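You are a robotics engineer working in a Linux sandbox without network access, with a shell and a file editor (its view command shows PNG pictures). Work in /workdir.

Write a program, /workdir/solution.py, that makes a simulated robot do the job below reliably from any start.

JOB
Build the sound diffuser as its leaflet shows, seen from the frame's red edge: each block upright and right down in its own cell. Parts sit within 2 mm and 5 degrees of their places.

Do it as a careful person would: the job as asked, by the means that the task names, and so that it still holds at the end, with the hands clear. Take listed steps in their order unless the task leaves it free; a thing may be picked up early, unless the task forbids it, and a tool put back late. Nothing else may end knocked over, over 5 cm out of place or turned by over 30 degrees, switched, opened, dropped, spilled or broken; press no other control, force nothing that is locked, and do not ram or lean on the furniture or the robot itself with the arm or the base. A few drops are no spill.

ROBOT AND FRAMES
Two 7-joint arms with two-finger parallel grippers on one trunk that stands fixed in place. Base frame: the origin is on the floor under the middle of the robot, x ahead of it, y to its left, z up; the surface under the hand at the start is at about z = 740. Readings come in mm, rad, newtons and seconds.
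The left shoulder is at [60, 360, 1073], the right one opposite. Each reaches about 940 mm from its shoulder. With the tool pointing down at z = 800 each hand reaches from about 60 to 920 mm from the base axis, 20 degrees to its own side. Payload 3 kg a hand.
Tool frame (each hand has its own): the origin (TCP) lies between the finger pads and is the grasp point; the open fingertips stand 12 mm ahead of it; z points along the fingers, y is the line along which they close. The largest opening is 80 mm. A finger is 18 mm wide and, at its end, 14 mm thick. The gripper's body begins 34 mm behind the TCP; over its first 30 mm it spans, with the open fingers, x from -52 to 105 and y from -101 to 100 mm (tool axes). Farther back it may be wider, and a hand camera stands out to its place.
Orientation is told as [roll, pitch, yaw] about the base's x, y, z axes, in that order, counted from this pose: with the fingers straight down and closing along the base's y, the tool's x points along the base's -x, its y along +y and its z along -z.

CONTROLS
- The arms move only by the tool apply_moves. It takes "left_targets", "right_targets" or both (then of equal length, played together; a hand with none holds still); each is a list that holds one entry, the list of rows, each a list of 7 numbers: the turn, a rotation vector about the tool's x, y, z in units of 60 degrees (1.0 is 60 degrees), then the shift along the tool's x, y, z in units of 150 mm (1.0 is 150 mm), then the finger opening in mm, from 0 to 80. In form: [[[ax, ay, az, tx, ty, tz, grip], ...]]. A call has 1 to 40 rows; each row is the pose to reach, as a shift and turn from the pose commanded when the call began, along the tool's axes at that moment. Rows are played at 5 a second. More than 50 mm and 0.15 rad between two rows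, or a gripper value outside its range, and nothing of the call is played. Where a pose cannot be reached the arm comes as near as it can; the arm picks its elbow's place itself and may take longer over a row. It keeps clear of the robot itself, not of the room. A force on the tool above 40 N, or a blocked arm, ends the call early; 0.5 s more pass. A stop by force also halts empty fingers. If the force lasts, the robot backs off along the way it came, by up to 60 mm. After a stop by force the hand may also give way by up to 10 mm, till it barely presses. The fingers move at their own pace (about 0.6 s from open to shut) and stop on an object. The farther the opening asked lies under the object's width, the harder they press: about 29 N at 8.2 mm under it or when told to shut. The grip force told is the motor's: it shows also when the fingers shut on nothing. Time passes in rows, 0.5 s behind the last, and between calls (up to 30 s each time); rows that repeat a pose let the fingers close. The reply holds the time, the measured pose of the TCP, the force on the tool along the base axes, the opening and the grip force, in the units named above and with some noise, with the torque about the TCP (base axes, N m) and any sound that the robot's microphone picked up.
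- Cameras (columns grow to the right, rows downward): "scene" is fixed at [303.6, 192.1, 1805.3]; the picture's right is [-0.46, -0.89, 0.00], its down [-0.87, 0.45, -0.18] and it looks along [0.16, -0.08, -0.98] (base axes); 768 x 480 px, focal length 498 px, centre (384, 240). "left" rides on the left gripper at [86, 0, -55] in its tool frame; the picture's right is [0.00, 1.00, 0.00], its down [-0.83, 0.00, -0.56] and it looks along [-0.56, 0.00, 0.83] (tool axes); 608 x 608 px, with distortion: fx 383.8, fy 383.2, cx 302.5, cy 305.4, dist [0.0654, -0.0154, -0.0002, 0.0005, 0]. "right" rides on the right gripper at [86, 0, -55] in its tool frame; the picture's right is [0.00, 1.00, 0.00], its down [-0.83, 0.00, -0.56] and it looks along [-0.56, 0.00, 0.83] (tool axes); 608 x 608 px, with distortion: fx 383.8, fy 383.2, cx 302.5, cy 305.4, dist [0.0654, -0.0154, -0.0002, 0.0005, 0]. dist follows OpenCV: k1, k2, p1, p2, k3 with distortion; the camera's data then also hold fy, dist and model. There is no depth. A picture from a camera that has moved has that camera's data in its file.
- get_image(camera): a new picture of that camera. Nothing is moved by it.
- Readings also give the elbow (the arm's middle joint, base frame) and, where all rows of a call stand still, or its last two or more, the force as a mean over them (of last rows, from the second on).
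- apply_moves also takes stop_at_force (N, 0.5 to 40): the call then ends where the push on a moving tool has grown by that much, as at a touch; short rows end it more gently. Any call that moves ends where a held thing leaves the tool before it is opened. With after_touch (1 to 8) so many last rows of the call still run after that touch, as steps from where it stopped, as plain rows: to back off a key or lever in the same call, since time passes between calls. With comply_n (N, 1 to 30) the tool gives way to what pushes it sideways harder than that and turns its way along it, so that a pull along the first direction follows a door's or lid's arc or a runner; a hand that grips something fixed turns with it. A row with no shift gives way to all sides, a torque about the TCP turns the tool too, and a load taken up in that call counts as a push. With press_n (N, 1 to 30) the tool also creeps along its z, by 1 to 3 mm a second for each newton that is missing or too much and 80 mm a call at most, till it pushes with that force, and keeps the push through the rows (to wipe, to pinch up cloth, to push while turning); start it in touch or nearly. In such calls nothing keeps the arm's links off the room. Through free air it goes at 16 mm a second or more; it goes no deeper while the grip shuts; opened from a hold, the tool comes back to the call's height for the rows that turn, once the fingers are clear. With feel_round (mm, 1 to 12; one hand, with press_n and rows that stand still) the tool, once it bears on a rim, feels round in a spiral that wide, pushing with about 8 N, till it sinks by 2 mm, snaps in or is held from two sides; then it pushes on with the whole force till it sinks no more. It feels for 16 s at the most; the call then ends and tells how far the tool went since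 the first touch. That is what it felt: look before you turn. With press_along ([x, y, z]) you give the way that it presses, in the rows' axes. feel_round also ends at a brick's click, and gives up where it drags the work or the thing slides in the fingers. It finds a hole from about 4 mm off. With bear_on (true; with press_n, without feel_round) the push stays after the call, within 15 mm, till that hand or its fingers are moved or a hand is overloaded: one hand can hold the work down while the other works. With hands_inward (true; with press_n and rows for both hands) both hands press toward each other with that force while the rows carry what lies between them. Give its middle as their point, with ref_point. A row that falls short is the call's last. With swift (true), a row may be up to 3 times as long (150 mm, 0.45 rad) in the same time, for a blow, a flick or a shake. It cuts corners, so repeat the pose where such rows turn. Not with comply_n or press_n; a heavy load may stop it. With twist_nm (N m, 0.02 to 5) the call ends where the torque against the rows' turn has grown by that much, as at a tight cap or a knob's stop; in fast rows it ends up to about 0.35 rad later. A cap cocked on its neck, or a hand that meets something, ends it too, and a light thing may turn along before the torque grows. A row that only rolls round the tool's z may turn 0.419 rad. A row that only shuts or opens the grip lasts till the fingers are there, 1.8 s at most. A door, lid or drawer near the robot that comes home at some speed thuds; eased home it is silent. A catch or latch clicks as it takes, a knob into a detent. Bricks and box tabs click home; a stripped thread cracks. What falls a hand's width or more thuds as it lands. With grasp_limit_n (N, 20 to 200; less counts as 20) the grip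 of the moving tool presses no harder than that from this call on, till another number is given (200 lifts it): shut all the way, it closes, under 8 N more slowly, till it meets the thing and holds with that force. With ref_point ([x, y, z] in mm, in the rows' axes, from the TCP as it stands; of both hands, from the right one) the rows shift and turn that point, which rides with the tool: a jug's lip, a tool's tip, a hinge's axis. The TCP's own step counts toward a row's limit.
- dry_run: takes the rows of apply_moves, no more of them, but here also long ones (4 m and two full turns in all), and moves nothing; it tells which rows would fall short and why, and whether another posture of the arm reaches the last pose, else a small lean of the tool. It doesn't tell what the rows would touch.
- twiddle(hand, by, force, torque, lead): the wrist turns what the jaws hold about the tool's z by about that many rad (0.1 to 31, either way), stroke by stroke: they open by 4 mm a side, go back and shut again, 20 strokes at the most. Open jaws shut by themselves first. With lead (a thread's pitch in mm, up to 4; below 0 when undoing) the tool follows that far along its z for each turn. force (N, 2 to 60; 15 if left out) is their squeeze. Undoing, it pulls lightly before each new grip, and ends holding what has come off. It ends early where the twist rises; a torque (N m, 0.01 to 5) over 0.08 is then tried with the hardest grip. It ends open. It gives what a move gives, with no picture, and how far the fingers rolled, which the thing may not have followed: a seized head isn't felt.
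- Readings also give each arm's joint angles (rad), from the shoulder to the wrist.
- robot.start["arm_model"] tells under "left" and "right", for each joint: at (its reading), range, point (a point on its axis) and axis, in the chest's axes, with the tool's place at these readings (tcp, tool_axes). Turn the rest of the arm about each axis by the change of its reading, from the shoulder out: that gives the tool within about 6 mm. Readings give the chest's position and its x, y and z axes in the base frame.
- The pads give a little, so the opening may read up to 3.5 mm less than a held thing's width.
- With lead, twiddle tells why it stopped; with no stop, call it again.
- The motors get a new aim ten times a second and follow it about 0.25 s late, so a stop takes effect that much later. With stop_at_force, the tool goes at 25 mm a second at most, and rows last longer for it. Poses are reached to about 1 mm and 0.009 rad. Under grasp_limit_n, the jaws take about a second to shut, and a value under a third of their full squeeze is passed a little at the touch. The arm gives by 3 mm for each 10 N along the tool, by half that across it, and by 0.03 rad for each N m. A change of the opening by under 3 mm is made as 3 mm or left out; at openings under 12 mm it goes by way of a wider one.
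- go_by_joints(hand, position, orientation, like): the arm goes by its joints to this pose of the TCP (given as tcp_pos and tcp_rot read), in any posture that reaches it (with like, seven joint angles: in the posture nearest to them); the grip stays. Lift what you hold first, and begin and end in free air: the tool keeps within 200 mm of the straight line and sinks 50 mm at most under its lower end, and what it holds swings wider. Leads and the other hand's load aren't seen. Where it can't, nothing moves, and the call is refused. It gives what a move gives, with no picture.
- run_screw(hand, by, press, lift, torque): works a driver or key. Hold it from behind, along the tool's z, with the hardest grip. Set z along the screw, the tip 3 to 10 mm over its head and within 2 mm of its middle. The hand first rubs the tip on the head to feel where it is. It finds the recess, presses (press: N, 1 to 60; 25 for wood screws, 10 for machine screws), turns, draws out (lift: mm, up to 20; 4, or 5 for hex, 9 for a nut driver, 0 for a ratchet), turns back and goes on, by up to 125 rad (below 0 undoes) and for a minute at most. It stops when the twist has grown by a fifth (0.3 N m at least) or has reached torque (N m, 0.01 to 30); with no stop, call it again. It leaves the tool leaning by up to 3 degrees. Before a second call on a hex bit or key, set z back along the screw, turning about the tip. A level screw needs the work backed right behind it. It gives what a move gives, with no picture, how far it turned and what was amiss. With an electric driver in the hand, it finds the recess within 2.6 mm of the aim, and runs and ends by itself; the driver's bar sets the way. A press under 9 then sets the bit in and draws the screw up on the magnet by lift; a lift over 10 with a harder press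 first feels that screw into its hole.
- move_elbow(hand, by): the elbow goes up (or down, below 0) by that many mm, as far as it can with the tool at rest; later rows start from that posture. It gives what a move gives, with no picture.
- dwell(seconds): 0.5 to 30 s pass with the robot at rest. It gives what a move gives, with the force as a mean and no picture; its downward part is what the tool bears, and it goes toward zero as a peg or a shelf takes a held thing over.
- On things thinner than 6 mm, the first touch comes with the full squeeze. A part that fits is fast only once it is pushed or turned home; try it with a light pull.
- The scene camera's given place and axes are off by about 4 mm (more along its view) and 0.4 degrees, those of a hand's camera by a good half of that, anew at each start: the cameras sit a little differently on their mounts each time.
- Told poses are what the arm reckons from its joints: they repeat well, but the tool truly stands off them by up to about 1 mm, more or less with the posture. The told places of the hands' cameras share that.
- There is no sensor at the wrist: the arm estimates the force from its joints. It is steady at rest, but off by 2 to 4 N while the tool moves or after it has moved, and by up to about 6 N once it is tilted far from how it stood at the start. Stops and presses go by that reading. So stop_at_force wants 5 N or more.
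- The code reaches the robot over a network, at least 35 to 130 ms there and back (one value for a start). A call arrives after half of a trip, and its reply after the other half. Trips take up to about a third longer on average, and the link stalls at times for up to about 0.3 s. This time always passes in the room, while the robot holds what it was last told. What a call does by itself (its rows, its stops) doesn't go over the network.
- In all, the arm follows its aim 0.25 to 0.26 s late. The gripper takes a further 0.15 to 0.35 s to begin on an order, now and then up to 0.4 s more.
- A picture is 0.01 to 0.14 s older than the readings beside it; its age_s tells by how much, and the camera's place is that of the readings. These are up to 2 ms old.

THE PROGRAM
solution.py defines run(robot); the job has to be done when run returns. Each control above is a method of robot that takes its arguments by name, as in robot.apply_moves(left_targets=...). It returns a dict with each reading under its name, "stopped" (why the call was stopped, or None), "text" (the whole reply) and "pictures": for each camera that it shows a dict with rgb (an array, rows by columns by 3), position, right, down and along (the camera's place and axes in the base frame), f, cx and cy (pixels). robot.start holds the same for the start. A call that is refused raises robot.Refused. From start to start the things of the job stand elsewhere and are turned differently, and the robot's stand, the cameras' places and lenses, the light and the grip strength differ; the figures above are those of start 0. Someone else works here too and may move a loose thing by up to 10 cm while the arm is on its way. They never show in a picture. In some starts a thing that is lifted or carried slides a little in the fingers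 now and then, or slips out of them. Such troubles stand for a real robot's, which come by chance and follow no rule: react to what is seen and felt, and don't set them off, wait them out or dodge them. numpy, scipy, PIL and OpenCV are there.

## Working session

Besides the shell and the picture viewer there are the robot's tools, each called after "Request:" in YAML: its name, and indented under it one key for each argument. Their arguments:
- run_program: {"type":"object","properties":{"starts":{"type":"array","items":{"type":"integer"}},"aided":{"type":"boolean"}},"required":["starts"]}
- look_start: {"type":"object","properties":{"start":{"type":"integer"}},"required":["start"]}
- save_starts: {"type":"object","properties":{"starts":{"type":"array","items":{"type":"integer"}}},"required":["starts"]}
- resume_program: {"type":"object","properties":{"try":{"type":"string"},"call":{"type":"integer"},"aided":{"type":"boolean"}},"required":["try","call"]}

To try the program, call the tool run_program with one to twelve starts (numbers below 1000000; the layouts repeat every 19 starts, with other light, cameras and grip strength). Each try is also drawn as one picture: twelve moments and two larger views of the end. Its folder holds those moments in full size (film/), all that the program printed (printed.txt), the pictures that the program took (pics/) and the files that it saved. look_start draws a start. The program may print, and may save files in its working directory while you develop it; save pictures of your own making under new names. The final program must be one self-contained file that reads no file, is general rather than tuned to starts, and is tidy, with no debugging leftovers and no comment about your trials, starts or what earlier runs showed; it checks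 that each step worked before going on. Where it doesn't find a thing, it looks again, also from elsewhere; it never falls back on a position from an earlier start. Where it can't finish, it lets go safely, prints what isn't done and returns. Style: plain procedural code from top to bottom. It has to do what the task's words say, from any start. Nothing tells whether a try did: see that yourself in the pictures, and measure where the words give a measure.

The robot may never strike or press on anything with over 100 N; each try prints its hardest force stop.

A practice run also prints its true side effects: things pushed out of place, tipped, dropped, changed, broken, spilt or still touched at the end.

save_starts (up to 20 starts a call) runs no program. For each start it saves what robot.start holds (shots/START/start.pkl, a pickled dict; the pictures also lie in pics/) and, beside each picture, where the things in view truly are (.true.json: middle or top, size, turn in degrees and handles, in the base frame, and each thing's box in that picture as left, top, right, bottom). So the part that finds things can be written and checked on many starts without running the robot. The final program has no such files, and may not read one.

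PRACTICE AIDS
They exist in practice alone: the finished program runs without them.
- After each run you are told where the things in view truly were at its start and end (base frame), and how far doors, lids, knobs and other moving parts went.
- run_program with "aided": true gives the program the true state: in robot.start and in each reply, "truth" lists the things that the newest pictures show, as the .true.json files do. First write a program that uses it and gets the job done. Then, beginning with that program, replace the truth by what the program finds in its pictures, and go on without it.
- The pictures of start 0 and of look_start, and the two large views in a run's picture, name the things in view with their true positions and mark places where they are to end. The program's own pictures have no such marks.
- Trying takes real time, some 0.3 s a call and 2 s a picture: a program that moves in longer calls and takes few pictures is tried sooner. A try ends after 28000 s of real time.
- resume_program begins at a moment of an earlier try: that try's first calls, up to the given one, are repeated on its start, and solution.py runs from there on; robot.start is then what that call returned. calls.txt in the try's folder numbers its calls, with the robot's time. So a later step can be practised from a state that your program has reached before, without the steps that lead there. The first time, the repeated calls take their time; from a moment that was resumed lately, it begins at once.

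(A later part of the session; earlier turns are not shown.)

Request:
run_program:
  starts: [85,104,76,95,67,68,69,70]

```text
start 85: the program ran to its end; ended at 866 s after 501 calls; force stops 0; side effects: none; picture: runs/037_start85/film.png
truly, at the start (base frame, mm): white diffuser block middle [489.0, -72.0, 768.0], turned -80.0 degrees; white diffuser block middle [461.0, -262.0, 768.0], turned -58.0 degrees; white diffuser block middle [421.0, 161.0, 763.0], turned 180.0 degrees; white diffuser block middle [486.0, -328.0, 768.0], turned -90.0 degrees; orange diffuser block middle [486.0, 68.0, 782.0], turned -87.0 degrees; orange diffuser block middle [440.0, -415.0, 782.0], turned -26.0 degrees; orange diffuser block middle [561.0, 142.0, 782.0], turned -90.0 degrees; orange diffuser block middle [561.0, -328.0, 782.0], turned -87.0 degrees; orange diffuser block middle [561.0, 68.0, 782.0], turned -94.0 degrees; blue diffuser block middle [561.0, -402.0, 796.0], turned -90.0 degrees; blue diffuser block middle [636.0, 142.0, 796.0], turned -87.0 degrees; blue diffuser block middle [636.0, -328.0, 796.0], turned -94.0 degrees; blue diffuser block middle [636.0, 68.0, 796.0], turned -90.0 degrees; blue diffuser block middle [636.0, -402.0, 796.0], turned -87.0 degrees; brown diffuser block middle [711.0, 142.0, 810.0], turned -94.0 degrees; brown diffuser block middle [711.0, -328.0, 810.0], turned -90.0 degrees
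truly, at the end (base frame, mm): white diffuser block middle [709.0, -66.0, 777.0], turned 0.0 degrees; white diffuser block middle [624.0, -151.0, 777.0], turned 0.0 degrees; white diffuser block middle [666.0, -108.0, 777.0], turned -180.0 degrees; white diffuser block middle [709.0, -236.0, 777.0], turned -180.0 degrees; orange diffuser block middle [709.0, -151.0, 791.0], turned -90.0 degrees; orange diffuser block middle [666.0, -236.0, 791.0], turned -90.0 degrees; orange diffuser block middle [624.0, -194.0, 791.0], turned -90.0 degrees; orange diffuser block middle [667.0, -24.0, 791.0], turned -90.0 degrees; orange diffuser block middle [624.0, -67.0, 791.0], turned -90.0 degrees; blue diffuser block middle [709.0, -193.0, 805.0], turned -90.0 degrees; blue diffuser block middle [709.0, -24.0, 805.0], turned -90.0 degrees; blue diffuser block middle [667.0, -151.0, 805.0], turned -90.0 degrees; blue diffuser block middle [625.0, -109.0, 805.0], turned -90.0 degrees; blue diffuser block middle [624.0, -236.0, 805.0], turned -90.0 degrees; brown diffuser block middle [624.0, -24.0, 819.0], turned -90.0 degrees; brown diffuser block middle [709.0, -109.0, 819.0], turned -91.0 degrees
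The diffuser is built.

start 104: the program ran to its end; ended at 893 s after 504 calls; force stops 0; side effects: none; picture: runs/037_start104/film.png
truly, at the start (base frame, mm): white diffuser block middle [489.0, -72.0, 768.0], turned -80.0 degrees; white diffuser block middle [461.0, -262.0, 768.0], turned -58.0 degrees; white diffuser block middle [421.0, 161.0, 763.0], turned 180.0 degrees; white diffuser block middle [486.0, -328.0, 768.0], turned -90.0 degrees; orange diffuser block middle [486.0, 68.0, 782.0], turned -87.0 degrees; orange diffuser block middle [440.0, -415.0, 782.0], turned -26.0 degrees; orange diffuser block middle [561.0, 142.0, 782.0], turned -90.0 degrees; orange diffuser block middle [561.0, -328.0, 782.0], turned -87.0 degrees; orange diffuser block middle [561.0, 68.0, 782.0], turned -94.0 degrees; blue diffuser block middle [561.0, -402.0, 796.0], turned -90.0 degrees; blue diffuser block middle [636.0, 142.0, 796.0], turned -87.0 degrees; blue diffuser block middle [636.0, -328.0, 796.0], turned -94.0 degrees; blue diffuser block middle [636.0, 68.0, 796.0], turned -90.0 degrees; blue diffuser block middle [636.0, -402.0, 796.0], turned -87.0 degrees; brown diffuser block middle [711.0, 142.0, 810.0], turned -94.0 degrees; brown diffuser block middle [711.0, -328.0, 810.0], turned -90.0 degrees
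truly, at the end (base frame, mm): white diffuser block middle [667.0, -108.0, 777.0], turned -89.0 degrees; white diffuser block middle [708.0, -66.0, 777.0], turned -90.0 degrees; white diffuser block middle [708.0, -236.0, 777.0], turned -180.0 degrees; orange diffuser block middle [667.0, -236.0, 791.0], turned -90.0 degrees; orange diffuser block middle [625.0, -193.0, 791.0], turned -90.0 degrees; orange diffuser block middle [666.0, -24.0, 791.0], turned -90.0 degrees; orange diffuser block middle [625.0, -67.0, 791.0], turned -90.0 degrees; blue diffuser block middle [709.0, -193.0, 805.0], turned -90.0 degrees; blue diffuser block middle [708.0, -25.0, 805.0], turned -90.0 degrees; blue diffuser block middle [625.0, -109.0, 805.0], turned -90.0 degrees; blue diffuser block middle [624.0, -236.0, 805.0], turned -90.0 degrees; brown diffuser block middle [624.0, -24.0, 819.0], turned -90.0 degrees; brown diffuser block middle [709.0, -108.0, 819.0], turned -90.0 degrees; brown diffuser block middle [666.0, -66.0, 819.0], turned 90.0 degrees; brown diffuser block middle [667.0, -193.0, 819.0], turned -90.0 degrees; folded teal t-shirt middle [615.0, -629.0, 769.0], turned -89.0 degrees
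The diffuser is built.

start 76: the program ran to its end; ended at 1185 s after 701 calls; force stops 0; side effects: none; picture: runs/037_start76/film.png
truly, at the start (base frame, mm): white diffuser block middle [392.0, 38.0, 768.0], turned 67.0 degrees; white diffuser block middle [366.0, -120.0, 768.0], turned -175.0 degrees; white diffuser block middle [301.0, 287.0, 759.0], turned 81.0 degrees; white diffuser block middle [386.0, -228.0, 768.0], turned -90.0 degrees; orange diffuser block middle [386.0, 168.0, 782.0], turned -87.0 degrees; orange diffuser block middle [386.0, -302.0, 782.0], turned -94.0 degrees; orange diffuser block middle [461.0, 242.0, 782.0], turned -90.0 degrees; orange diffuser block middle [462.0, -205.0, 782.0], turned 127.0 degrees; orange diffuser block middle [461.0, 168.0, 782.0], turned -94.0 degrees; blue diffuser block middle [461.0, -302.0, 796.0], turned -90.0 degrees; blue diffuser block middle [536.0, 242.0, 796.0], turned -87.0 degrees; blue diffuser block middle [536.0, -228.0, 796.0], turned -94.0 degrees; blue diffuser block middle [536.0, 168.0, 796.0], turned -90.0 degrees; blue diffuser block middle [536.0, -302.0, 796.0], turned -87.0 degrees; brown diffuser block middle [611.0, 242.0, 810.0], turned -94.0 degrees; brown diffuser block middle [611.0, -228.0, 810.0], turned -90.0 degrees
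truly, at the end (base frame, mm): white diffuser block middle [608.0, 33.0, 777.0], turned 90.0 degrees; white diffuser block middle [524.0, -50.0, 777.0], turned -180.0 degrees; white diffuser block middle [609.0, -135.0, 777.0], turned -180.0 degrees; white diffuser block middle [567.0, -8.0, 777.0], turned -90.0 degrees; orange diffuser block middle [524.0, -93.0, 791.0], turned -180.0 degrees; orange diffuser block middle [566.0, -136.0, 791.0], turned -180.0 degrees; orange diffuser block middle [566.0, 76.0, 791.0], turned 0.0 degrees; orange diffuser block middle [524.0, 33.0, 791.0], turned -180.0 degrees; orange diffuser block middle [609.0, -51.0, 791.0], turned -180.0 degrees; blue diffuser block middle [608.0, 76.0, 805.0], turned 0.0 degrees; blue diffuser block middle [524.0, -8.0, 805.0], turned -90.0 degrees; blue diffuser block middle [609.0, -93.0, 805.0], turned -90.0 degrees; blue diffuser block middle [566.0, -50.0, 805.0], turned -90.0 degrees; blue diffuser block middle [524.0, -136.0, 805.0], turned -90.0 degrees; brown diffuser block middle [524.0, 75.0, 819.0], turned -90.0 degrees; brown diffuser block middle [609.0, -8.0, 819.0], turned -90.0 degrees
The diffuser is built.

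start 95: the program ran to its end; ended at 1453 s after 712 calls; force stops 0; side effects: none; picture: runs/037_start95/film.png
truly, at the start (base frame, mm): white diffuser block middle [392.0, 38.0, 768.0], turned 67.0 degrees; white diffuser block middle [366.0, -120.0, 768.0], turned -175.0 degrees; white diffuser block middle [301.0, 287.0, 759.0], turned 81.0 degrees; white diffuser block middle [386.0, -228.0, 768.0], turned -90.0 degrees; orange diffuser block middle [386.0, 168.0, 782.0], turned -87.0 degrees; orange diffuser block middle [386.0, -302.0, 782.0], turned -94.0 degrees; orange diffuser block middle [461.0, 242.0, 782.0], turned -90.0 degrees; orange diffuser block middle [462.0, -205.0, 782.0], turned 127.0 degrees; orange diffuser block middle [461.0, 168.0, 782.0], turned -94.0 degrees; blue diffuser block middle [461.0, -302.0, 796.0], turned -90.0 degrees; blue diffuser block middle [536.0, 242.0, 796.0], turned -87.0 degrees; blue diffuser block middle [536.0, -228.0, 796.0], turned -94.0 degrees; blue diffuser block middle [536.0, 168.0, 796.0], turned -90.0 degrees; blue diffuser block middle [536.0, -302.0, 796.0], turned -87.0 degrees; brown diffuser block middle [611.0, 242.0, 810.0], turned -94.0 degrees; brown diffuser block middle [611.0, -228.0, 810.0], turned -90.0 degrees
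truly, at the end (base frame, mm): white diffuser block middle [608.0, 34.0, 777.0], turned 89.0 degrees; white diffuser block middle [524.0, -51.0, 777.0], turned 180.0 degrees; white diffuser block middle [608.0, -135.0, 777.0], turned 180.0 degrees; white diffuser block middle [566.0, -9.0, 777.0], turned -90.0 degrees; orange diffuser block middle [608.0, -50.0, 791.0], turned -90.0 degrees; orange diffuser block middle [524.0, 34.0, 791.0], turned -90.0 degrees; orange diffuser block middle [565.0, -136.0, 791.0], turned -180.0 degrees; orange diffuser block middle [303.0, 168.0, 761.0], turned 0.0 degrees; orange diffuser block middle [524.0, -94.0, 791.0], turned -90.0 degrees; blue diffuser block middle [387.0, 257.0, 796.0], turned -90.0 degrees; blue diffuser block middle [536.0, 242.0, 796.0], turned -87.0 degrees; blue diffuser block middle [536.0, -228.0, 796.0], turned -94.0 degrees; blue diffuser block middle [536.0, 168.0, 796.0], turned -90.0 degrees; blue diffuser block middle [536.0, -302.0, 796.0], turned -87.0 degrees; brown diffuser block middle [611.0, 242.0, 810.0], turned -94.0 degrees; brown diffuser block middle [611.0, -228.0, 810.0], turned -90.0 degrees
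Not finished: no orange block was found that a hand can take and set in. Cells still to fill, as (row from the red edge, column from the right): [(0, 0), (0, 3), (0, 5), (1, 1), (1, 2), (1, 4), (1, 5), (2, 1), (2, 3), (2, 5)]

start 67: the program ran to its end; ended at 727 s after 425 calls; force stops 0; side effects: none; picture: runs/037_start67/film.png
truly, at the start (base frame, mm): white diffuser block middle [315.0, 67.0, 768.0], turned -51.0 degrees; white diffuser block middle [336.0, -145.0, 768.0], turned -87.0 degrees; white diffuser block middle [311.0, 282.0, 768.0], turned -57.0 degrees; white diffuser block middle [336.0, -228.0, 768.0], turned -90.0 degrees; orange diffuser block middle [336.0, 168.0, 782.0], turned -87.0 degrees; orange diffuser block middle [336.0, -302.0, 782.0], turned -94.0 degrees; orange diffuser block middle [411.0, 242.0, 782.0], turned -90.0 degrees; orange diffuser block middle [411.0, -228.0, 782.0], turned -87.0 degrees; orange diffuser block middle [411.0, 168.0, 782.0], turned -94.0 degrees; blue diffuser block middle [411.0, -302.0, 796.0], turned -90.0 degrees; blue diffuser block middle [486.0, 242.0, 796.0], turned -87.0 degrees; blue diffuser block middle [486.0, -228.0, 796.0], turned -94.0 degrees; blue diffuser block middle [486.0, 168.0, 796.0], turned -90.0 degrees; blue diffuser block middle [486.0, -302.0, 796.0], turned -87.0 degrees; brown diffuser block middle [561.0, 242.0, 810.0], turned -94.0 degrees; brown diffuser block middle [561.0, -228.0, 810.0], turned -90.0 degrees
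truly, at the end (base frame, mm): white diffuser block middle [516.0, -9.0, 777.0], turned -90.0 degrees; white diffuser block middle [474.0, -52.0, 777.0], turned 0.0 degrees; white diffuser block middle [559.0, 33.0, 777.0], turned 180.0 degrees; white diffuser block middle [558.0, -135.0, 777.0], turned 180.0 degrees; orange diffuser block middle [559.0, -51.0, 791.0], turned -89.0 degrees; orange diffuser block middle [516.0, -136.0, 791.0], turned -180.0 degrees; orange diffuser block middle [516.0, 76.0, 791.0], turned 0.0 degrees; orange diffuser block middle [474.0, -93.0, 791.0], turned -90.0 degrees; orange diffuser block middle [474.0, 34.0, 791.0], turned -90.0 degrees; blue diffuser block middle [559.0, -93.0, 805.0], turned -89.0 degrees; blue diffuser block middle [558.0, 75.0, 805.0], turned -90.0 degrees; blue diffuser block middle [516.0, -51.0, 805.0], turned -90.0 degrees; blue diffuser block middle [474.0, -9.0, 805.0], turned -90.0 degrees; blue diffuser block middle [474.0, -135.0, 805.0], turned -90.0 degrees; brown diffuser block middle [474.0, 75.0, 819.0], turned -90.0 degrees; brown diffuser block middle [517.0, 33.0, 819.0], turned 0.0 degrees
The diffuser is built.

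start 68: the program ran to its end; ended at 687 s after 387 calls; force stops 0; side effects: none; picture: runs/037_start68/film.png
truly, at the start (base frame, mm): white diffuser block middle [456.0, -9.0, 768.0], turned -135.0 degrees; white diffuser block middle [509.0, -190.0, 768.0], turned 2.0 degrees; white diffuser block middle [486.0, 142.0, 768.0], turned -93.0 degrees; white diffuser block middle [486.0, -328.0, 768.0], turned -90.0 degrees; orange diffuser block middle [486.0, 68.0, 782.0], turned -87.0 degrees; orange diffuser block middle [457.0, -405.0, 782.0], turned -1.0 degrees; orange diffuser block middle [561.0, 142.0, 782.0], turned -90.0 degrees; orange diffuser block middle [561.0, -328.0, 782.0], turned -87.0 degrees; orange diffuser block middle [561.0, 68.0, 782.0], turned -94.0 degrees; blue diffuser block middle [561.0, -402.0, 796.0], turned -90.0 degrees; blue diffuser block middle [636.0, 142.0, 796.0], turned -87.0 degrees; blue diffuser block middle [636.0, -328.0, 796.0], turned -94.0 degrees; blue diffuser block middle [636.0, 68.0, 796.0], turned -90.0 degrees; blue diffuser block middle [636.0, -402.0, 796.0], turned -87.0 degrees; brown diffuser block middle [711.0, 142.0, 810.0], turned -94.0 degrees; brown diffuser block middle [711.0, -328.0, 810.0], turned -90.0 degrees
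truly, at the end (base frame, mm): white diffuser block middle [666.0, -108.0, 777.0], turned -180.0 degrees; white diffuser block middle [625.0, -150.0, 777.0], turned 0.0 degrees; white diffuser block middle [709.0, -66.0, 777.0], turned -90.0 degrees; white diffuser block middle [709.0, -236.0, 777.0], turned 180.0 degrees; orange diffuser block middle [709.0, -150.0, 791.0], turned -90.0 degrees; orange diffuser block middle [666.0, -236.0, 791.0], turned -90.0 degrees; orange diffuser block middle [667.0, -24.0, 791.0], turned -1.0 degrees; orange diffuser block middle [625.0, -193.0, 791.0], turned -90.0 degrees; orange diffuser block middle [625.0, -67.0, 791.0], turned -90.0 degrees; blue diffuser block middle [709.0, -193.0, 805.0], turned -90.0 degrees; blue diffuser block middle [708.0, -24.0, 805.0], turned -90.0 degrees; blue diffuser block middle [667.0, -151.0, 805.0], turned -90.0 degrees; blue diffuser block middle [625.0, -108.0, 805.0], turned -90.0 degrees; blue diffuser block middle [625.0, -235.0, 805.0], turned -90.0 degrees; brown diffuser block middle [625.0, -24.0, 819.0], turned -90.0 degrees; brown diffuser block middle [709.0, -108.0, 819.0], turned -90.0 degrees
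The diffuser is built.

start 69: the program ran to its end; ended at 852 s after 488 calls; force stops 0; side effects: none; picture: runs/037_start69/film.png
truly, at the start (base frame, mm): white diffuser block middle [478.0, 54.0, 768.0], turned 11.0 degrees; white diffuser block middle [467.0, -160.0, 768.0], turned -43.0 degrees; white diffuser block middle [459.0, 196.0, 768.0], turned 108.0 degrees; white diffuser block middle [486.0, -278.0, 768.0], turned -90.0 degrees; orange diffuser block middle [486.0, 118.0, 782.0], turned -87.0 degrees; orange diffuser block middle [486.0, -352.0, 782.0], turned -93.0 degrees; orange diffuser block middle [561.0, 192.0, 782.0], turned -90.0 degrees; orange diffuser block middle [561.0, -278.0, 782.0], turned -87.0 degrees; orange diffuser block middle [561.0, 118.0, 782.0], turned -94.0 degrees; blue diffuser block middle [561.0, -352.0, 796.0], turned -90.0 degrees; blue diffuser block middle [636.0, 192.0, 796.0], turned -87.0 degrees; blue diffuser block middle [636.0, -278.0, 796.0], turned -94.0 degrees; blue diffuser block middle [636.0, 118.0, 796.0], turned -90.0 degrees; blue diffuser block middle [636.0, -352.0, 796.0], turned -87.0 degrees; brown diffuser block middle [711.0, 192.0, 810.0], turned -94.0 degrees; brown diffuser block middle [711.0, -278.0, 810.0], turned -90.0 degrees
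truly, at the end (base frame, mm): white diffuser block middle [666.0, -58.0, 777.0], turned -90.0 degrees; white diffuser block middle [624.0, -101.0, 777.0], turned 0.0 degrees; white diffuser block middle [708.0, -17.0, 777.0], turned 90.0 degrees; white diffuser block middle [709.0, -185.0, 777.0], turned 0.0 degrees; orange diffuser block middle [667.0, -186.0, 791.0], turned -90.0 degrees; orange diffuser block middle [667.0, 26.0, 791.0], turned 0.0 degrees; orange diffuser block middle [624.0, -143.0, 791.0], turned -90.0 degrees; orange diffuser block middle [623.0, -16.0, 791.0], turned -90.0 degrees; blue diffuser block middle [709.0, -143.0, 805.0], turned -90.0 degrees; blue diffuser block middle [708.0, 26.0, 805.0], turned -89.0 degrees; blue diffuser block middle [667.0, -100.0, 805.0], turned -90.0 degrees; blue diffuser block middle [625.0, -59.0, 805.0], turned -90.0 degrees; blue diffuser block middle [625.0, -186.0, 805.0], turned -90.0 degrees; brown diffuser block middle [624.0, 26.0, 819.0], turned -90.0 degrees; brown diffuser block middle [709.0, -58.0, 819.0], turned -90.0 degrees; brown diffuser block middle [667.0, -16.0, 819.0], turned -90.0 degrees
The diffuser is built.

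start 70: the program ran to its end; ended at 725 s after 425 calls; force stops 0; side effects: none; picture: runs/037_start70/film.png
truly, at the start (base frame, mm): white diffuser block middle [447.0, -23.0, 768.0], turned -75.0 degrees; white diffuser block middle [450.0, -187.0, 768.0], turned 114.0 degrees; white diffuser block middle [436.0, 142.0, 768.0], turned -93.0 degrees; white diffuser block middle [436.0, -328.0, 768.0], turned -90.0 degrees; orange diffuser block middle [436.0, 68.0, 782.0], turned -87.0 degrees; orange diffuser block middle [436.0, -402.0, 782.0], turned -93.0 degrees; orange diffuser block middle [511.0, 142.0, 782.0], turned -90.0 degrees; orange diffuser block middle [507.0, -295.0, 782.0], turned -97.0 degrees; orange diffuser block middle [511.0, 68.0, 782.0], turned -94.0 degrees; blue diffuser block middle [511.0, -402.0, 796.0], turned -90.0 degrees; blue diffuser block middle [586.0, 142.0, 796.0], turned -87.0 degrees; blue diffuser block middle [586.0, -328.0, 796.0], turned -94.0 degrees; blue diffuser block middle [586.0, 68.0, 796.0], turned -90.0 degrees; blue diffuser block middle [586.0, -402.0, 796.0], turned -87.0 degrees; brown diffuser block middle [661.0, 142.0, 810.0], turned -94.0 degrees; brown diffuser block middle [661.0, -303.0, 810.0], turned 163.0 degrees
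truly, at the end (base frame, mm): white diffuser block middle [616.0, -108.0, 777.0], turned 180.0 degrees; white diffuser block middle [574.0, -150.0, 777.0], turned -180.0 degrees; white diffuser block middle [659.0, -66.0, 777.0], turned -90.0 degrees; white diffuser block middle [659.0, -235.0, 777.0], turned -180.0 degrees; orange diffuser block middle [659.0, -151.0, 791.0], turned -180.0 degrees; orange diffuser block middle [617.0, -235.0, 791.0], turned -90.0 degrees; orange diffuser block middle [616.0, -24.0, 791.0], turned 0.0 degrees; orange diffuser block middle [575.0, -193.0, 791.0], turned -90.0 degrees; orange diffuser block middle [574.0, -66.0, 791.0], turned -89.0 degrees; blue diffuser block middle [659.0, -193.0, 805.0], turned -90.0 degrees; blue diffuser block middle [658.0, -24.0, 805.0], turned -91.0 degrees; blue diffuser block middle [617.0, -150.0, 805.0], turned -90.0 degrees; blue diffuser block middle [575.0, -108.0, 805.0], turned -90.0 degrees; blue diffuser block middle [575.0, -236.0, 805.0], turned -90.0 degrees; brown diffuser block middle [575.0, -24.0, 819.0], turned -90.0 degrees; brown diffuser block middle [659.0, -109.0, 819.0], turned -180.0 degrees
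The diffuser is built.
```

```bash
cd /workdir; cat dev/s.sh; dev/s.sh '037_start95' 120 | cut -c1-220
```

```text
#!/bin/bash
cd /workdir; date; python3 dev/sum.py $1 $2 | grep -v "survey \(9\|6\) {white: 0, orange: 0, blue: 0, brown: 0}" | sed 's/stopped in row \([0-9]*\) ([a-z]* hand): the held thing left the tool; the commanded.\{0,2\}/SLIP row \1 /' | cut -c5-135
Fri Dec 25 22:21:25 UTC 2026
37_start95 transfers 26 downs 19 rim 0 weak frame fits 0
 99.0 p21 T right white [300.2 286.9 759.9] yaw 80 lean 90 g [7. 0. 0.] yaw 80 tilt 90 to (([415.8, -42.2, 769.9]), 90) 0
 111.5 p23 look white [300.9 288. 759.9] yaw 81 lean 90 sh 0.34 [ 0.4 0.5 -0. ]
 113.3 p23 grip 35.5 34.4 [-0.5 0.1 0. ]
 116.0 p23 move ended right SLIP row 6 -113.4 328.2 29.2] 81.24
 159.8 p33 found white [310.6 250.3 759.9] yaw 4 lean 90 sh 0.71 False
 159.8 p33 T right white [310.6 250.3 759.9] yaw 4 lean 90 g [ 0. -7. 0.] yaw 4 tilt 90 to (([415.8, -42.2, 769.9]), 90) 0
 171.9 p35 grip 35.5 34.1 [-0.7 -0.9 -0.9]
 279.1 p54 T right blue [ 459.6 -301.6 796.9] yaw 1 lean 0 g [ 0. 0. 35.] yaw 1 tilt 0 to (([386.8, 257.9, 796.9]), 0) 0
 306.8 p59 T right orange [ 384.9 -301.4 782.9] yaw 86 lean 0 g [ 0. 0. 21.] yaw -4 tilt 0 to (([ 384.9, -312.1, 782.9]), 0) 0
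 327.2 p64 T right orange [ 460.9 -204.8 782.9] yaw 37 lean 0 g [ 0. 0. 25.] yaw -53 tilt 8 to (([ 445.1, -252.3, 782.9]), 0) 0
 349.4 p69 T right orange [385.3 167.9 782.9] yaw 4 lean 0 g [ 0. 0. 30.] yaw 4 tilt 0 to (([ 475.3, -192.4, 782.9]), 0) 0
 378.6 p74 T right orange [ 475. -191.4 782.9] yaw 90 lean 0 g [ 0. 0. 30.] yaw 0 tilt 0 to (([386.5, 167.9, 782.9]), 0) 0
 390.8 p76 move ended right SLIP row 5  88.4 -357.5 19.1] 0.56
 417.4 p85 T left orange [ 444.8 -252.4 782.9] yaw 89 lean 0 g [ 0. 0. 30.] yaw -91 tilt 0 to (([386.5, 167.9, 782.9]), 0) 0
 458.0 p90 T right orange [387.9 168. 782.9] yaw 89 lean 0 g [ 0. 0. 21.] yaw 89 tilt 0 to (([ 445. , -282.3, 782.9]), 0) 0
 474.1 p92 move ended right SLIP row 8 -51.5 386.2 -17.1] 69.04
 508.2 p101 T right orange [391. 134.1 782.9] yaw 79 lean 0 g [ 0. 0. 21.] yaw 79 tilt 0 to (([386.5, 167.9, 782.9]), 0) 90
 530.4 p106 T right orange [386.2 168.5 782.9] yaw 90 lean 0 g [ 0. 0. 21.] yaw 90 tilt 0 to (([ 445. , -282.3, 782.9]), 0) 0
 544.4 p108 move ended right SLIP row 9 -40.4 370.6 -20.5] 62.05
 569.8 p117 found orange [415.3 166.4 769.9] yaw 80 lean 90 sh 0.94 True
 589.4 p117 T right orange [415.3 166.4 769.9] yaw 80 lean 90 g [-19. 0. 28.] yaw 80 tilt 60 to (([ 385.4, -162.1, 782.9]), 0) 90
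 618.3 p122 look orange [ 386.9 -162.6 782.9] yaw 88 lean 0 sh 0.56 [ 1.4 -0.5 -0. ]
 618.3 p122 T right orange [ 386.9 -162.6 782.9] yaw 88 lean 0 g [ 0. 0. 21.] yaw -2 tilt 0 to (([386.5, 167.9, 782.9]), 0) 90
 648.0 p127 T right orange [461.2 168.3 782.9] yaw 87 lean 0 g [ 0. 0. 30.] yaw -3 tilt 0 to (([ 445. , -282.3, 782.9]), 0) 0
 662.5 p129 move ended right SLIP row 5  13.6 432.6 -39.8] 3.15
 699.8 p138 T right orange [384.7 167.5 782.9] yaw 90 lean 0 g [ 0. 0. 21.] yaw 90 tilt 0 to (([ 445. , -282.3, 782.9]), 0) 0
 714.2 p140 move ended right SLIP row 5 -57.9 438.5 -19.7] 86.29
 751.1 p149 survey 9 {white: 0, orange: 1, blue: 0, brown: 0}
 803.3 p157 survey 17 {white: 0, orange: 1, blue: 0, brown: 0}
 864.1 p165 survey 25 {white: 0, orange: 1, blue: 0, brown: 0}
 864.1 p165 T right orange [ 473.2 -195.4 782.9] yaw 90 lean 0 g [ 0. 0. 25.] yaw 0 tilt 8 to (([386.5, 167.9, 782.9]), 0) 90
 925.7 p170 T left white [416.1 -42.3 769.9] yaw 90 lean 90 g [14. 0. 14.] yaw -90 tilt 60 to (([386. , 17.9, 768.9]), 0) -90
1019.5 p184 hold 0.65 SLID 0.96 0 0 [-0.7 -0. 0.9] [ 0. 0. -0.2]
1110.1 p198 move ended left SLIP row 11 -124.4 231.3 -69.4] 54.23
1137.8 p207 survey 9 {white: 0, orange: 1, blue: 0, brown: 0}
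1181.8 p215 survey 17 {white: 0, orange: 1, blue: 0, brown: 0}
1237.0 p223 survey 25 {white: 0, orange: 1, blue: 0, brown: 0}
1323.1 p234 survey 6 {white: 0, orange: 1, blue: 0, brown: 0}
1366.0 p242 survey 14 {white: 0, orange: 1, blue: 0, brown: 0}
1419.2 p250 survey 22 {white: 0, orange: 1, blue: 0, brown: 0}
```

View /workdir/runs/037_start95/film.png

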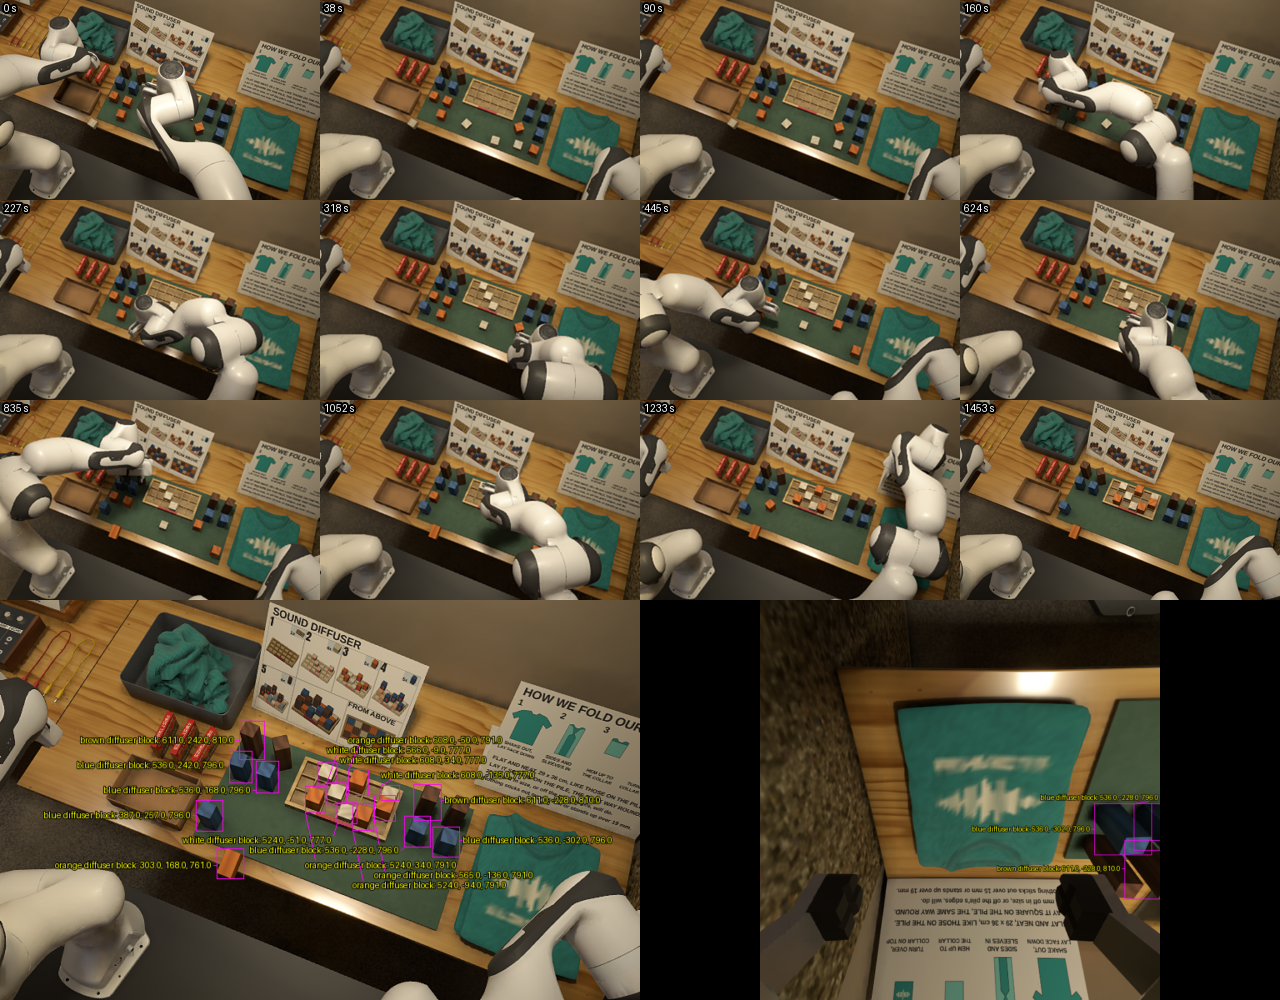

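```bash
cd /workdir; dev/s.sh '037_start76' 60 | cut -c1-220; cat dev/common.py; cat dev/debug.py; ls dev; cat dev/t41.py
```

```text
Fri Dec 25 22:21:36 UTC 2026
37_start76 transfers 34 downs 41 rim 7 weak frame fits 1
 97.0 p21 T right white [301.2 288.3 759.4] yaw 81 lean 90 g [7. 0. 0.] yaw 81 tilt 90 to (([416.5, -42.4, 769.4]), 90) 0
 110.8 p23 grip 35.7 25.7 [-0.4 -0. 0.2]
 238.1 p47 T right blue [ 461.6 -301.6 796.4] yaw 1 lean 0 g [ 0. 0. 35.] yaw 1 tilt 0 to (([386.5, 257.6, 796.4]), 0) 0
 266.3 p52 T right orange [ 386.6 -301.7 782.4] yaw 87 lean 0 g [ 0. 0. 21.] yaw -3 tilt 0 to (([ 386.5, -312.4, 782.4]), 0) 0
 290.1 p57 T right orange [386.2 168.7 782.4] yaw 4 lean 0 g [ 0. 0. 21.] yaw 94 tilt 0 to (([ 446.5, -282.4, 782.4]), 0) 0
 318.8 p62 T right orange [ 445.5 -283.2 782.4] yaw 90 lean 0 g [ 0. 0. 21.] yaw 0 tilt 0 to (([386.5, 167.6, 782.4]), 0) 90
 344.4 p67 T right orange [387. 166.9 782.4] yaw 90 lean 0 g [ 0. 0. 21.] yaw 90 tilt 0 to (([ 446.5, -282.4, 782.4]), 0) 0
 374.8 p72 T right orange [ 462.5 -204.8 782.4] yaw 37 lean 0 g [ 0. 0. 25.] yaw -53 tilt 8 to (([386.5, 167.6, 782.4]), 0) 90
 401.6 p77 T right orange [385.2 168. 782.4] yaw 90 lean 0 g [ 0. 0. 25.] yaw 90 tilt 8 to (([ 476.5, -192.4, 782.4]), 0) 0
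 425.5 p82 T right orange [ 474.4 -192.9 782.4] yaw 90 lean 0 g [ 0. 0. 25.] yaw 0 tilt 8 to (([386.5, 167.6, 782.4]), 0) 90
 449.5 p87 T right orange [388.5 167.8 782.4] yaw 90 lean 0 g [ 0. 0. 25.] yaw 90 tilt 8 to (([ 476.5, -192.4, 782.4]), 0) 0
 473.5 p92 T right orange [ 475.2 -192.5 782.4] yaw 0 lean 0 g [ 0. 0. 25.] yaw 0 tilt 8 to (([386.5, 167.6, 782.4]), 0) 90
 497.3 p97 T right orange [387.9 167.6 782.4] yaw 89 lean 0 g [ 0. 0. 25.] yaw 89 tilt 8 to (([ 476.5, -192.4, 782.4]), 0) 0
 521.3 p102 T right white [416.8 -42.1 769.4] yaw 0 lean 90 g [0. 0. 0.] yaw 0 tilt 90 to (([386.5, -72.4, 769.4]), 90) 0
 534.2 p104 grip 35.6 25.8 [ 0.4 0.4 -0.5]
 546.3 p108 T right orange [461.1 168.8 782.4] yaw 86 lean 0 g [ 0. 0. 25.] yaw -4 tilt 8 to (([ 386.5, -222.4, 782.4]), 0) 0
 571.0 p113 T right orange [461.2 242.7 782.4] yaw 90 lean 0 g [ 0. 0. 30.] yaw 0 tilt 0 to (([ 416.5, -162.4, 782.4]), 0) 0
 598.9 p118 T right white [386.8 -72.7 769.4] yaw 90 lean 90 g [14. 0. 14.] yaw 90 tilt 30 to (([386.5, 107.6, 768.4]), 0) 0
 611.2 p120 look white [386.9 -74.8 769.4] yaw 0 lean 90 sh 0.55 [ 0. -0.6 0. ]
 621.8 p121 hold 0.68 SLID 1.0 0 0 [-1.4 0.3 -0.1] [-0.1 -1.1 0.2]
import sys,pickle,time,glob,json,os
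import numpy as np
src=''.join(open(f).read() for f in sorted(glob.glob('/workdir/src/*.py')))+open('/workdir/dev/debug.py').read()
exec(compile(src,'all','exec'))
np.set_printoptions(precision=2,suppress=True,linewidth=170)
def log(job,*w): print(*w)
def keep_state(*a): pass
def truth(start):
    T={}
    for t in json.load(open(f'/workdir/shots/{start%19}/pics/000_scene.true.json'))['things']:
        T[tuple(t['centre'])]=t
    return [(t['name'].split()[0],pose(t['centre'],turn('z',t['yaw'])),t['tilt']) for t in T.values()]
def old(start,tags=('survey',)):
    D=pickle.load(open(glob.glob(f'/workdir/runs/00[56]_start{start}/pics.pkl')[0],'rb'))
    cast={h:colour_cast([make_view(p,tool,D[h][1],80,[0,0,0]) for tag,hh,p,tool,_ in D['pics'] if tag=='cal' and hh==h],D[h][0]) for h in HANDS}
    return D,[make_view(p,D['right'][0]@np.linalg.inv(D[h][0])@tool,D[h][1],80,cast[h]) for tag,h,p,tool,_ in D['pics'] if tag in tags]
def records(path):
    out=[]
    with open(path,'rb') as f:
        while True:
            try: out.append(pickle.load(f))
            except EOFError: return out
class Run:
    def __init__(s,name):
        s.dir=glob.glob(f'/workdir/runs/{name}')[0]; s.rec={r[0]:r for r in records(s.dir+'/views.pkl')}
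        s.files=[f for f in sorted(glob.glob(s.dir+'/pics/*.png'),key=lambda f:int(os.path.basename(f).split('_')[0])) if not os.path.basename(f).startswith('000') and 'scene' not in f]
        s.states=records(s.dir+'/states.pkl') if os.path.exists(s.dir+'/states.pkl') else []
    def view(s,n):
        _,h,p,tool,mount,w,cast,_=s.rec[n]
        return make_view({**p,'rgb':cv2.imread(s.files[n-1])[:,:,::-1]},tool,mount,w,cast)
    def job(s,n): return s.rec[n][7]
def draw(v,blocks,gamma=.7):
    im=(255*(np.clip(v['rgb'],0,255)/255)**gamma).astype(np.uint8)[:,:,::-1].copy()
    for b in blocks:
        o,_,_=box_edges(*box_of(b),v['camera'][:3,3],2)
        for u in project(v,apply(b['pose'],o)): cv2.circle(im,tuple(np.round(u).astype(int).tolist()),0,(0,255,255),-1)
    return im


import pickle, time
np.set_printoptions(precision=1, suppress=True, linewidth=200)
def log(job, *words):
    with open("log.txt", "a") as f:
        print(f'{job["reading"]["time"]:6.1f} p{job.get("count",0):<3}', *[round(float(w), 2) if isinstance(w, float) else w for w in words], file=f)
def show(b):
    return f'{b["colour"]} {b["pose"][:3,3]} yaw {heading(b["pose"][:3,int(abs(b["pose"][2,0])>.7)])%90:.0f} lean {lean(b["pose"]):.0f} sh {b.get("share",0):.2f} {b.get("fits") if len(b.get("fits",[]))>1 else ""}'
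def keep_picture(job, hand, picture):
    job["count"] = job.get("count", 0) + 1
    small = {k: v for k, v in picture.items() if k != "rgb"}
    with open("views.pkl", "ab") as f:
        pickle.dump((job["count"], hand, small, tool_pose(job, hand), job["mount"][hand], job["reading"][hand + "_grip_width"], job["cast"][hand],
                     {k: v for k, v in job.items() if k not in ("robot", "reading")}), f)
def keep_state(job, tag, *more):
    with open("states.pkl", "ab") as f:
        pickle.dump((tag, job.get("count", 0), {k: v for k, v in job.items() if k not in ("robot", "reading")}, more), f)
build.sh
collect.py
common.py
debug.py
drops.py
dry.py
e.py
ed.py
endpics.py
exp1.py
exp2.py
exp3.py
exp4.py
exp5.py
exp6.py
lib.py
reg.sh
s.sh
sum.py
t1.py
t10.py
t11.py
t12.py
t13.py
t14.py
t15.py
t16.py
t17.py
t18.py
t19.py
t2.py
t20.py
t21.py
t22.py
t23.py
t24.py
t25.py
t26.py
t27.py
t28.py
t29.py
t2b.py
t3.py
t30.py
t31.py
t32.py
t33.py
t34.py
t35.py
t36.py
t37.py
t38.py
t39.py
t4.py
t40.py
t41.py
t42.py
t43.py
t4b.py
t5.py
t6.py
t7.py
t8.py
t9.py
tt.sh
tt2.sh
wrap.py
from common import *
R=Run(sys.argv[1]); ns=list(map(int,sys.argv[2:])); ims=[cv2.resize(draw(R.view(n),[]),(500,500)) for n in ns]
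while len(ims)%3: ims.append(ims[0]*0)
cv2.imwrite('/workdir/tmp/a.png',np.vstack([np.hstack(ims[i:i+3]) for i in range(0,len(ims),3)]))
```

```bash
cd /workdir; cat src/c_blocks.py
```

```text
# ---------------------------------------------------------------- finding blocks

def half_size(colour):
    return np.array([SIDE, SIDE, HEIGHT[colour]]) / 2


def box_of(block):
    return block["pose"], half_size(block["colour"])


def lean(matrix):
    """The angle between a block's long axis and the vertical."""
    return np.degrees(np.arccos(min(abs(matrix[2, 2]), 1.0)))


def colour_shares(log_rgb):
    """How much each pixel looks like each block colour, from 0 to 1, in the order of HEIGHT."""
    def ramp(value, zero, one):
        return np.clip((value - zero) / (one - zero), 0, 1)

    red, blue = log_rgb[..., 0] - log_rgb[..., 1], log_rgb[..., 2] - log_rgb[..., 1]
    ruddy, warm, light = red + blue / 2, red - blue, log_rgb.max(-1)
    reddish = ramp(ruddy, 0.07, 0.14) * ramp(ruddy, 0.55, 0.42)
    neutral = ramp(ruddy, -0.18, -0.1) * ramp(ruddy, 0.16, 0.1)
    shares = [neutral * ramp(warm, 0.75, 0.6) * ramp(blue, -0.03, -0.1) * ramp(light, 3.5, 3.9),
              reddish * ramp(warm, 0.9, 1.1),
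              ramp(blue - red, -0.2, -0.07) * ramp(blue, -0.2, -0.1) * ramp(red, -0.55, -0.4),
              reddish * ramp(warm, 1.25, 1.1) * ramp(warm, 0.4, 0.5) * ramp(light, 5.45, 5.25)]
    return np.stack(shares, -1).astype(np.float32)


def colour_map(view):
    if "colours" not in view:
        view["colours"] = colour_shares(cv2.GaussianBlur(view["log"], (0, 0), 1.0))
    return view["colours"]


def box_edges(box, half, eye, spacing=5.0):
    """Points on those rounded edges of a box that face the eye, in the box's own frame.

    Gives the points, their directions, and which of them lie on the outline.
    """
    eye = apply(np.linalg.inv(box), eye)
    points, along, outline = [], [], []
    for axis, first, second in itertools.product(range(3), (-1, 1), (-1, 1)):
        direction, normal_a, normal_b = np.roll(np.eye(3), -axis, 0) * [[1], [first], [second]]
        faces = int(eye @ normal_a > half @ abs(normal_a)) + int(eye @ normal_b > half @ abs(normal_b))
        if faces:
            core = (normal_a + normal_b) * (half - BEVEL)
            bulge = unit(normal_a + normal_b if faces == 2 else np.cross(direction, eye - core))
            steps = np.linspace(4 - half[axis], half[axis] - 4, int(2 * half[axis] / spacing))
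            points += list(core + BEVEL * bulge * np.sign(bulge @ core) + steps[:, None] * direction)
            along += [direction] * len(steps)
            outline += [faces == 1] * len(steps)
    return np.array(points).reshape(-1, 3), np.array(along).reshape(-1, 3), np.array(outline, bool)


def match_box(view, box, half, others, reach):
    """The box's edges that the view shows: own points, pixels, weighted normals; and how many were looked for."""
    own, along, outline = box_edges(box, half, view["camera"][:3, 3])
    in_sight = ~hidden(view, apply(box, own), others)
    own, along, outline = own[in_sight], along[in_sight], outline[in_sight]
    pixels, normals, strength = find_edges(view, apply(box, own), along @ box[:3, :3].T, reach)
    keep = strength > 0.05
    weights = np.where(outline, 1.0, 0.5) * np.minimum(strength / 0.15, 1)
    return own[keep], pixels[keep], (normals * weights[:, None])[keep], len(own)


def fit_box(views, box, half, others, spread, reaches=(6, 4, 2.5, 2)):
    """The box's pose as the views have it, and the share of edges that fit. The other boxes may hide it in part."""
    views = [view for view in views if not hidden(view, apply(box, body_points(half, 0)), others).all()]
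    return fit_edges(views, box, lambda view, placed, reach: match_box(view, placed, half, others, reach),
                     spread, reaches)


def short_axis(view, box, half, others):
    """Which axis of a near cube is its short one, from the sides of its top face in a view from straight above."""
    own, pixels, normals, _ = match_box(view, box, half, others, 7)
    vertical = np.abs(box[2, :3]).argmax()
    on_top = own[:, vertical] * np.sign(box[2, vertical]) > half[vertical] - 3
    sides = 2 * half
    for axis, sign in itertools.product(set(range(3)) - {vertical}, (-1, 1)):
        edge = on_top & (sign * own[:, axis] > half[axis] - 3)
        if edge.any():
            model, wider = (project(view, apply(box, own[edge] + step * sign * np.eye(3)[axis])) for step in (0, 1))
            off, per_mm = (((places - model) * normals[edge]).sum(1) for places in (pixels[edge], wider))
            sides[axis] += np.median(off / per_mm)
    sides[vertical] = np.delete(sides, vertical).max() - 1
    return sides.argmin()


def slopes(view):
    """How much the picture changes to the right and downward, in parts of its level."""
    return [cv2.Sobel(view["rgb"], -1, *order) / view["level"] for order in ((1, 0), (0, 1))]


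def edge_maps(view, colour):
    """How strong the edges at this colour are, for six directions in the picture."""
    across, down = slopes(view)
    at_colour = cv2.dilate(colour_map(view)[..., list(HEIGHT).index(colour)], np.ones((5, 5), np.uint8))
    maps = []
    for angle in np.radians(np.arange(0, 180, 30), dtype=np.float32):
        strength = (np.linalg.norm(down * np.cos(angle) - across * np.sin(angle), axis=-1)
                    - np.linalg.norm(across * np.cos(angle) + down * np.sin(angle), axis=-1))
        maps.append(cv2.GaussianBlur(np.clip(strength, 0, 0.5) * at_colour, (0, 0), 2.0) - 0.08)
    return np.array(maps)


def snap_to_edges(views, block, others):
    """A few poses near the block's, shifted and turned to where the nearest views show most edges of its colour."""
    box, half = box_of(block)
    angles = np.linspace(-0.7, 0.7, 9)
    tilts = angles if is_near_cube(block) else angles / 2
    turns = box[:3, :3] @ Rotation.from_rotvec(list(itertools.product(tilts, tilts, angles))).as_matrix()
    shifts = np.array(list(itertools.product(range(-12, 13, 3), repeat=3)))
    edges = [np.roll(np.eye(3), -axis, 0) * [[1], [first], [second]] for axis in range(3) for first in (-1, 1)
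             for second in (-1, 1)]
    own = np.array([[(share * along + a + b) * (half - 0.5), along, a, b] for along, a, b in edges
                    for share in (-0.7, -0.25, 0.25, 0.7)])
    offsets, along, *normals = np.einsum("rij,pkj->kpri", turns, own)
    points, scores = box[:3, 3] + offsets, np.zeros((len(turns), len(shifts)), np.float32)
    views = [view for view in views if not hidden(view, box[None, :3, 3], [])[0]]
    for view in sorted(views, key=lambda view: distance(view["camera"], box))[:6]:
        maps, pixels = edge_maps(view, block["colour"]), project(view, points)
        is_seen = (((view["camera"][:3, 3] - points) * normals).sum(-1) > 0).any(0) & ~hidden(view, points, others)
        directions = np.round(heading(project(view, points + along) - pixels) / 30) % 6
        places = (directions * maps[0].size + np.round(pixels) @ [1, maps.shape[2]]).astype(int)
        moved = project(view, box[:3, 3] + shifts) - project(view, box[:3, 3])
        steps = (np.round(moved) @ [1, maps.shape[2]]).astype(int)
        for place, seen in zip(places, is_seen):
            scores[seen] += maps.take(place[seen, None] + steps, mode="clip")
    poses = []
    for _ in range(3):
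        k, n = np.unravel_index(scores.argmax(), scores.shape)
        poses.append(pose(box[:3, 3] + shifts[n], turns[k]))
        scores[np.ix_(np.abs(turns - turns[k]).max((1, 2)) < 0.25, np.abs(shifts - shifts[n]).max(1) < 7)] = -np.inf
    return poses


def body_points(half, inset):
    """Points along a box's edges and on its faces, drawn in by inset."""
    steps = [np.linspace(-1, 1, count) for count in (3, 3, max(3, int(half[2] / 9)))]
    grid = np.array(list(itertools.product(*steps)))
    return grid[np.abs(grid).max(1) > 0.99] * (half - inset)


def colour_share(views, block, others):
    """The share of the block's visible body that shows its colour, or None if too little of it is in sight."""
    points = apply(block["pose"], body_points(half_size(block["colour"]), 4))
    channel = list(HEIGHT).index(block["colour"])
    seen = np.concatenate([sample(colour_map(view), project(view, points))[~hidden(view, points, others), channel]
                           for view in views])
    return seen.mean() if len(seen) >= 10 else None


def colour_hull(views, corner, size, known, leaflet):
    """For each 4 mm cube of a space, how well the views agree that an unknown block of each colour fills it.

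    A last channel tells how well they agree that an edge runs through it.
    """
    grid = np.float32(apply(corner, 4.0 * np.moveaxis(np.indices(np.int32(size) // 4), 0, -1)))
    total, count = np.zeros((2, *grid.shape[:3], 5), np.float32)
    colours = [block["colour"] for block in known] + ["white"] + [None] * 6
    own_colours = np.float32([[own == colour for colour in HEIGHT] for own in colours])
    for view in views:
        camera, shares = view["camera"].astype(np.float32), colour_map(view)[::2, ::2]
        rays = rays_through(view, 2.0 * np.indices(shares.shape[:2])[::-1].transpose(1, 2, 0))
        depths = entries(view, apply(camera, rays), [*map(box_of, known), leaflet], 3.0)
        explained = shares * own_colours[depths.argmin(0)] * (depths.min(0) < 1e6)[..., None]
        against = 1 - np.minimum((shares - explained).sum(-1, keepdims=True), 1) - explained
        slope = np.linalg.norm(cv2.GaussianBlur(np.dstack(slopes(view)), (0, 0), 2.0)[::2, ::2], axis=-1)
        edges = np.clip(2.5 * slope - 1, -0.5, 0.5)
        votes = np.dstack([shares - explained - 1.5 * against, edges])
        weights = np.dstack([(0.3 + 0.7 * np.maximum(shares, against)) * (1 - explained), np.ones_like(edges)])
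        pixels = project(view, grid, camera) / 2
        in_front = (grid - camera[:3, 3]) @ camera[:3, 2] < sample(cv2.erode(np.float32(depths.min(0)), None), pixels)
        total += sample(votes, pixels) * in_front[..., None]
        count += sample(weights, pixels) * in_front[..., None]
    return total / np.maximum(count, 2.0)


def hull_guesses(hull, colour, rotations, height):
    """The poses, counted from the hull's corner, in which a block of this colour fills it best; best first."""
    field, edges = (np.pad(hull[..., channel], 20, constant_values=-0.3)
                    for channel in (list(HEIGHT).index(colour), -1))
    cubes, half = np.argwhere(field > 0.3), half_size(colour)
    if height is None:
        lump = (uniform_filter(field, 7) - 0.7 * uniform_filter(np.maximum(field, 0), 17)
                + uniform_filter(edges, 11) - uniform_filter(edges, 5))
        cubes = cubes[np.argsort(-lump[tuple(cubes.T)])[:4000]]
    else:
        cubes = cubes[cubes[:, 2] == round(height / 4) + 20]
    strides, surface = np.array(field.strides) // field.itemsize, body_points(half, 0)
    rim = surface[np.isclose(np.abs(surface), half).sum(1) > 1]
    terms = ((field, body_points(half, 3)), (-0.5 * np.maximum(field, 0), body_points(half, -7)),
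             (edges, rim), (-0.5 * edges, body_points(half, 12)))
    middles = (cubes @ strides)[:, None]
    scores = np.array([sum(values.take(middles + np.round(points @ rotation.T / 4).astype(int) @ strides).mean(1)
                           for values, points in terms) for rotation in rotations])
    while scores.max(initial=0) > 0.1:
        k, n = np.unravel_index(scores.argmax(), scores.shape)
        yield pose((cubes[n] - 20) * 4.0, rotations[k])
        scores[:, np.linalg.norm(cubes - cubes[n], axis=1) < 5] = 0
```

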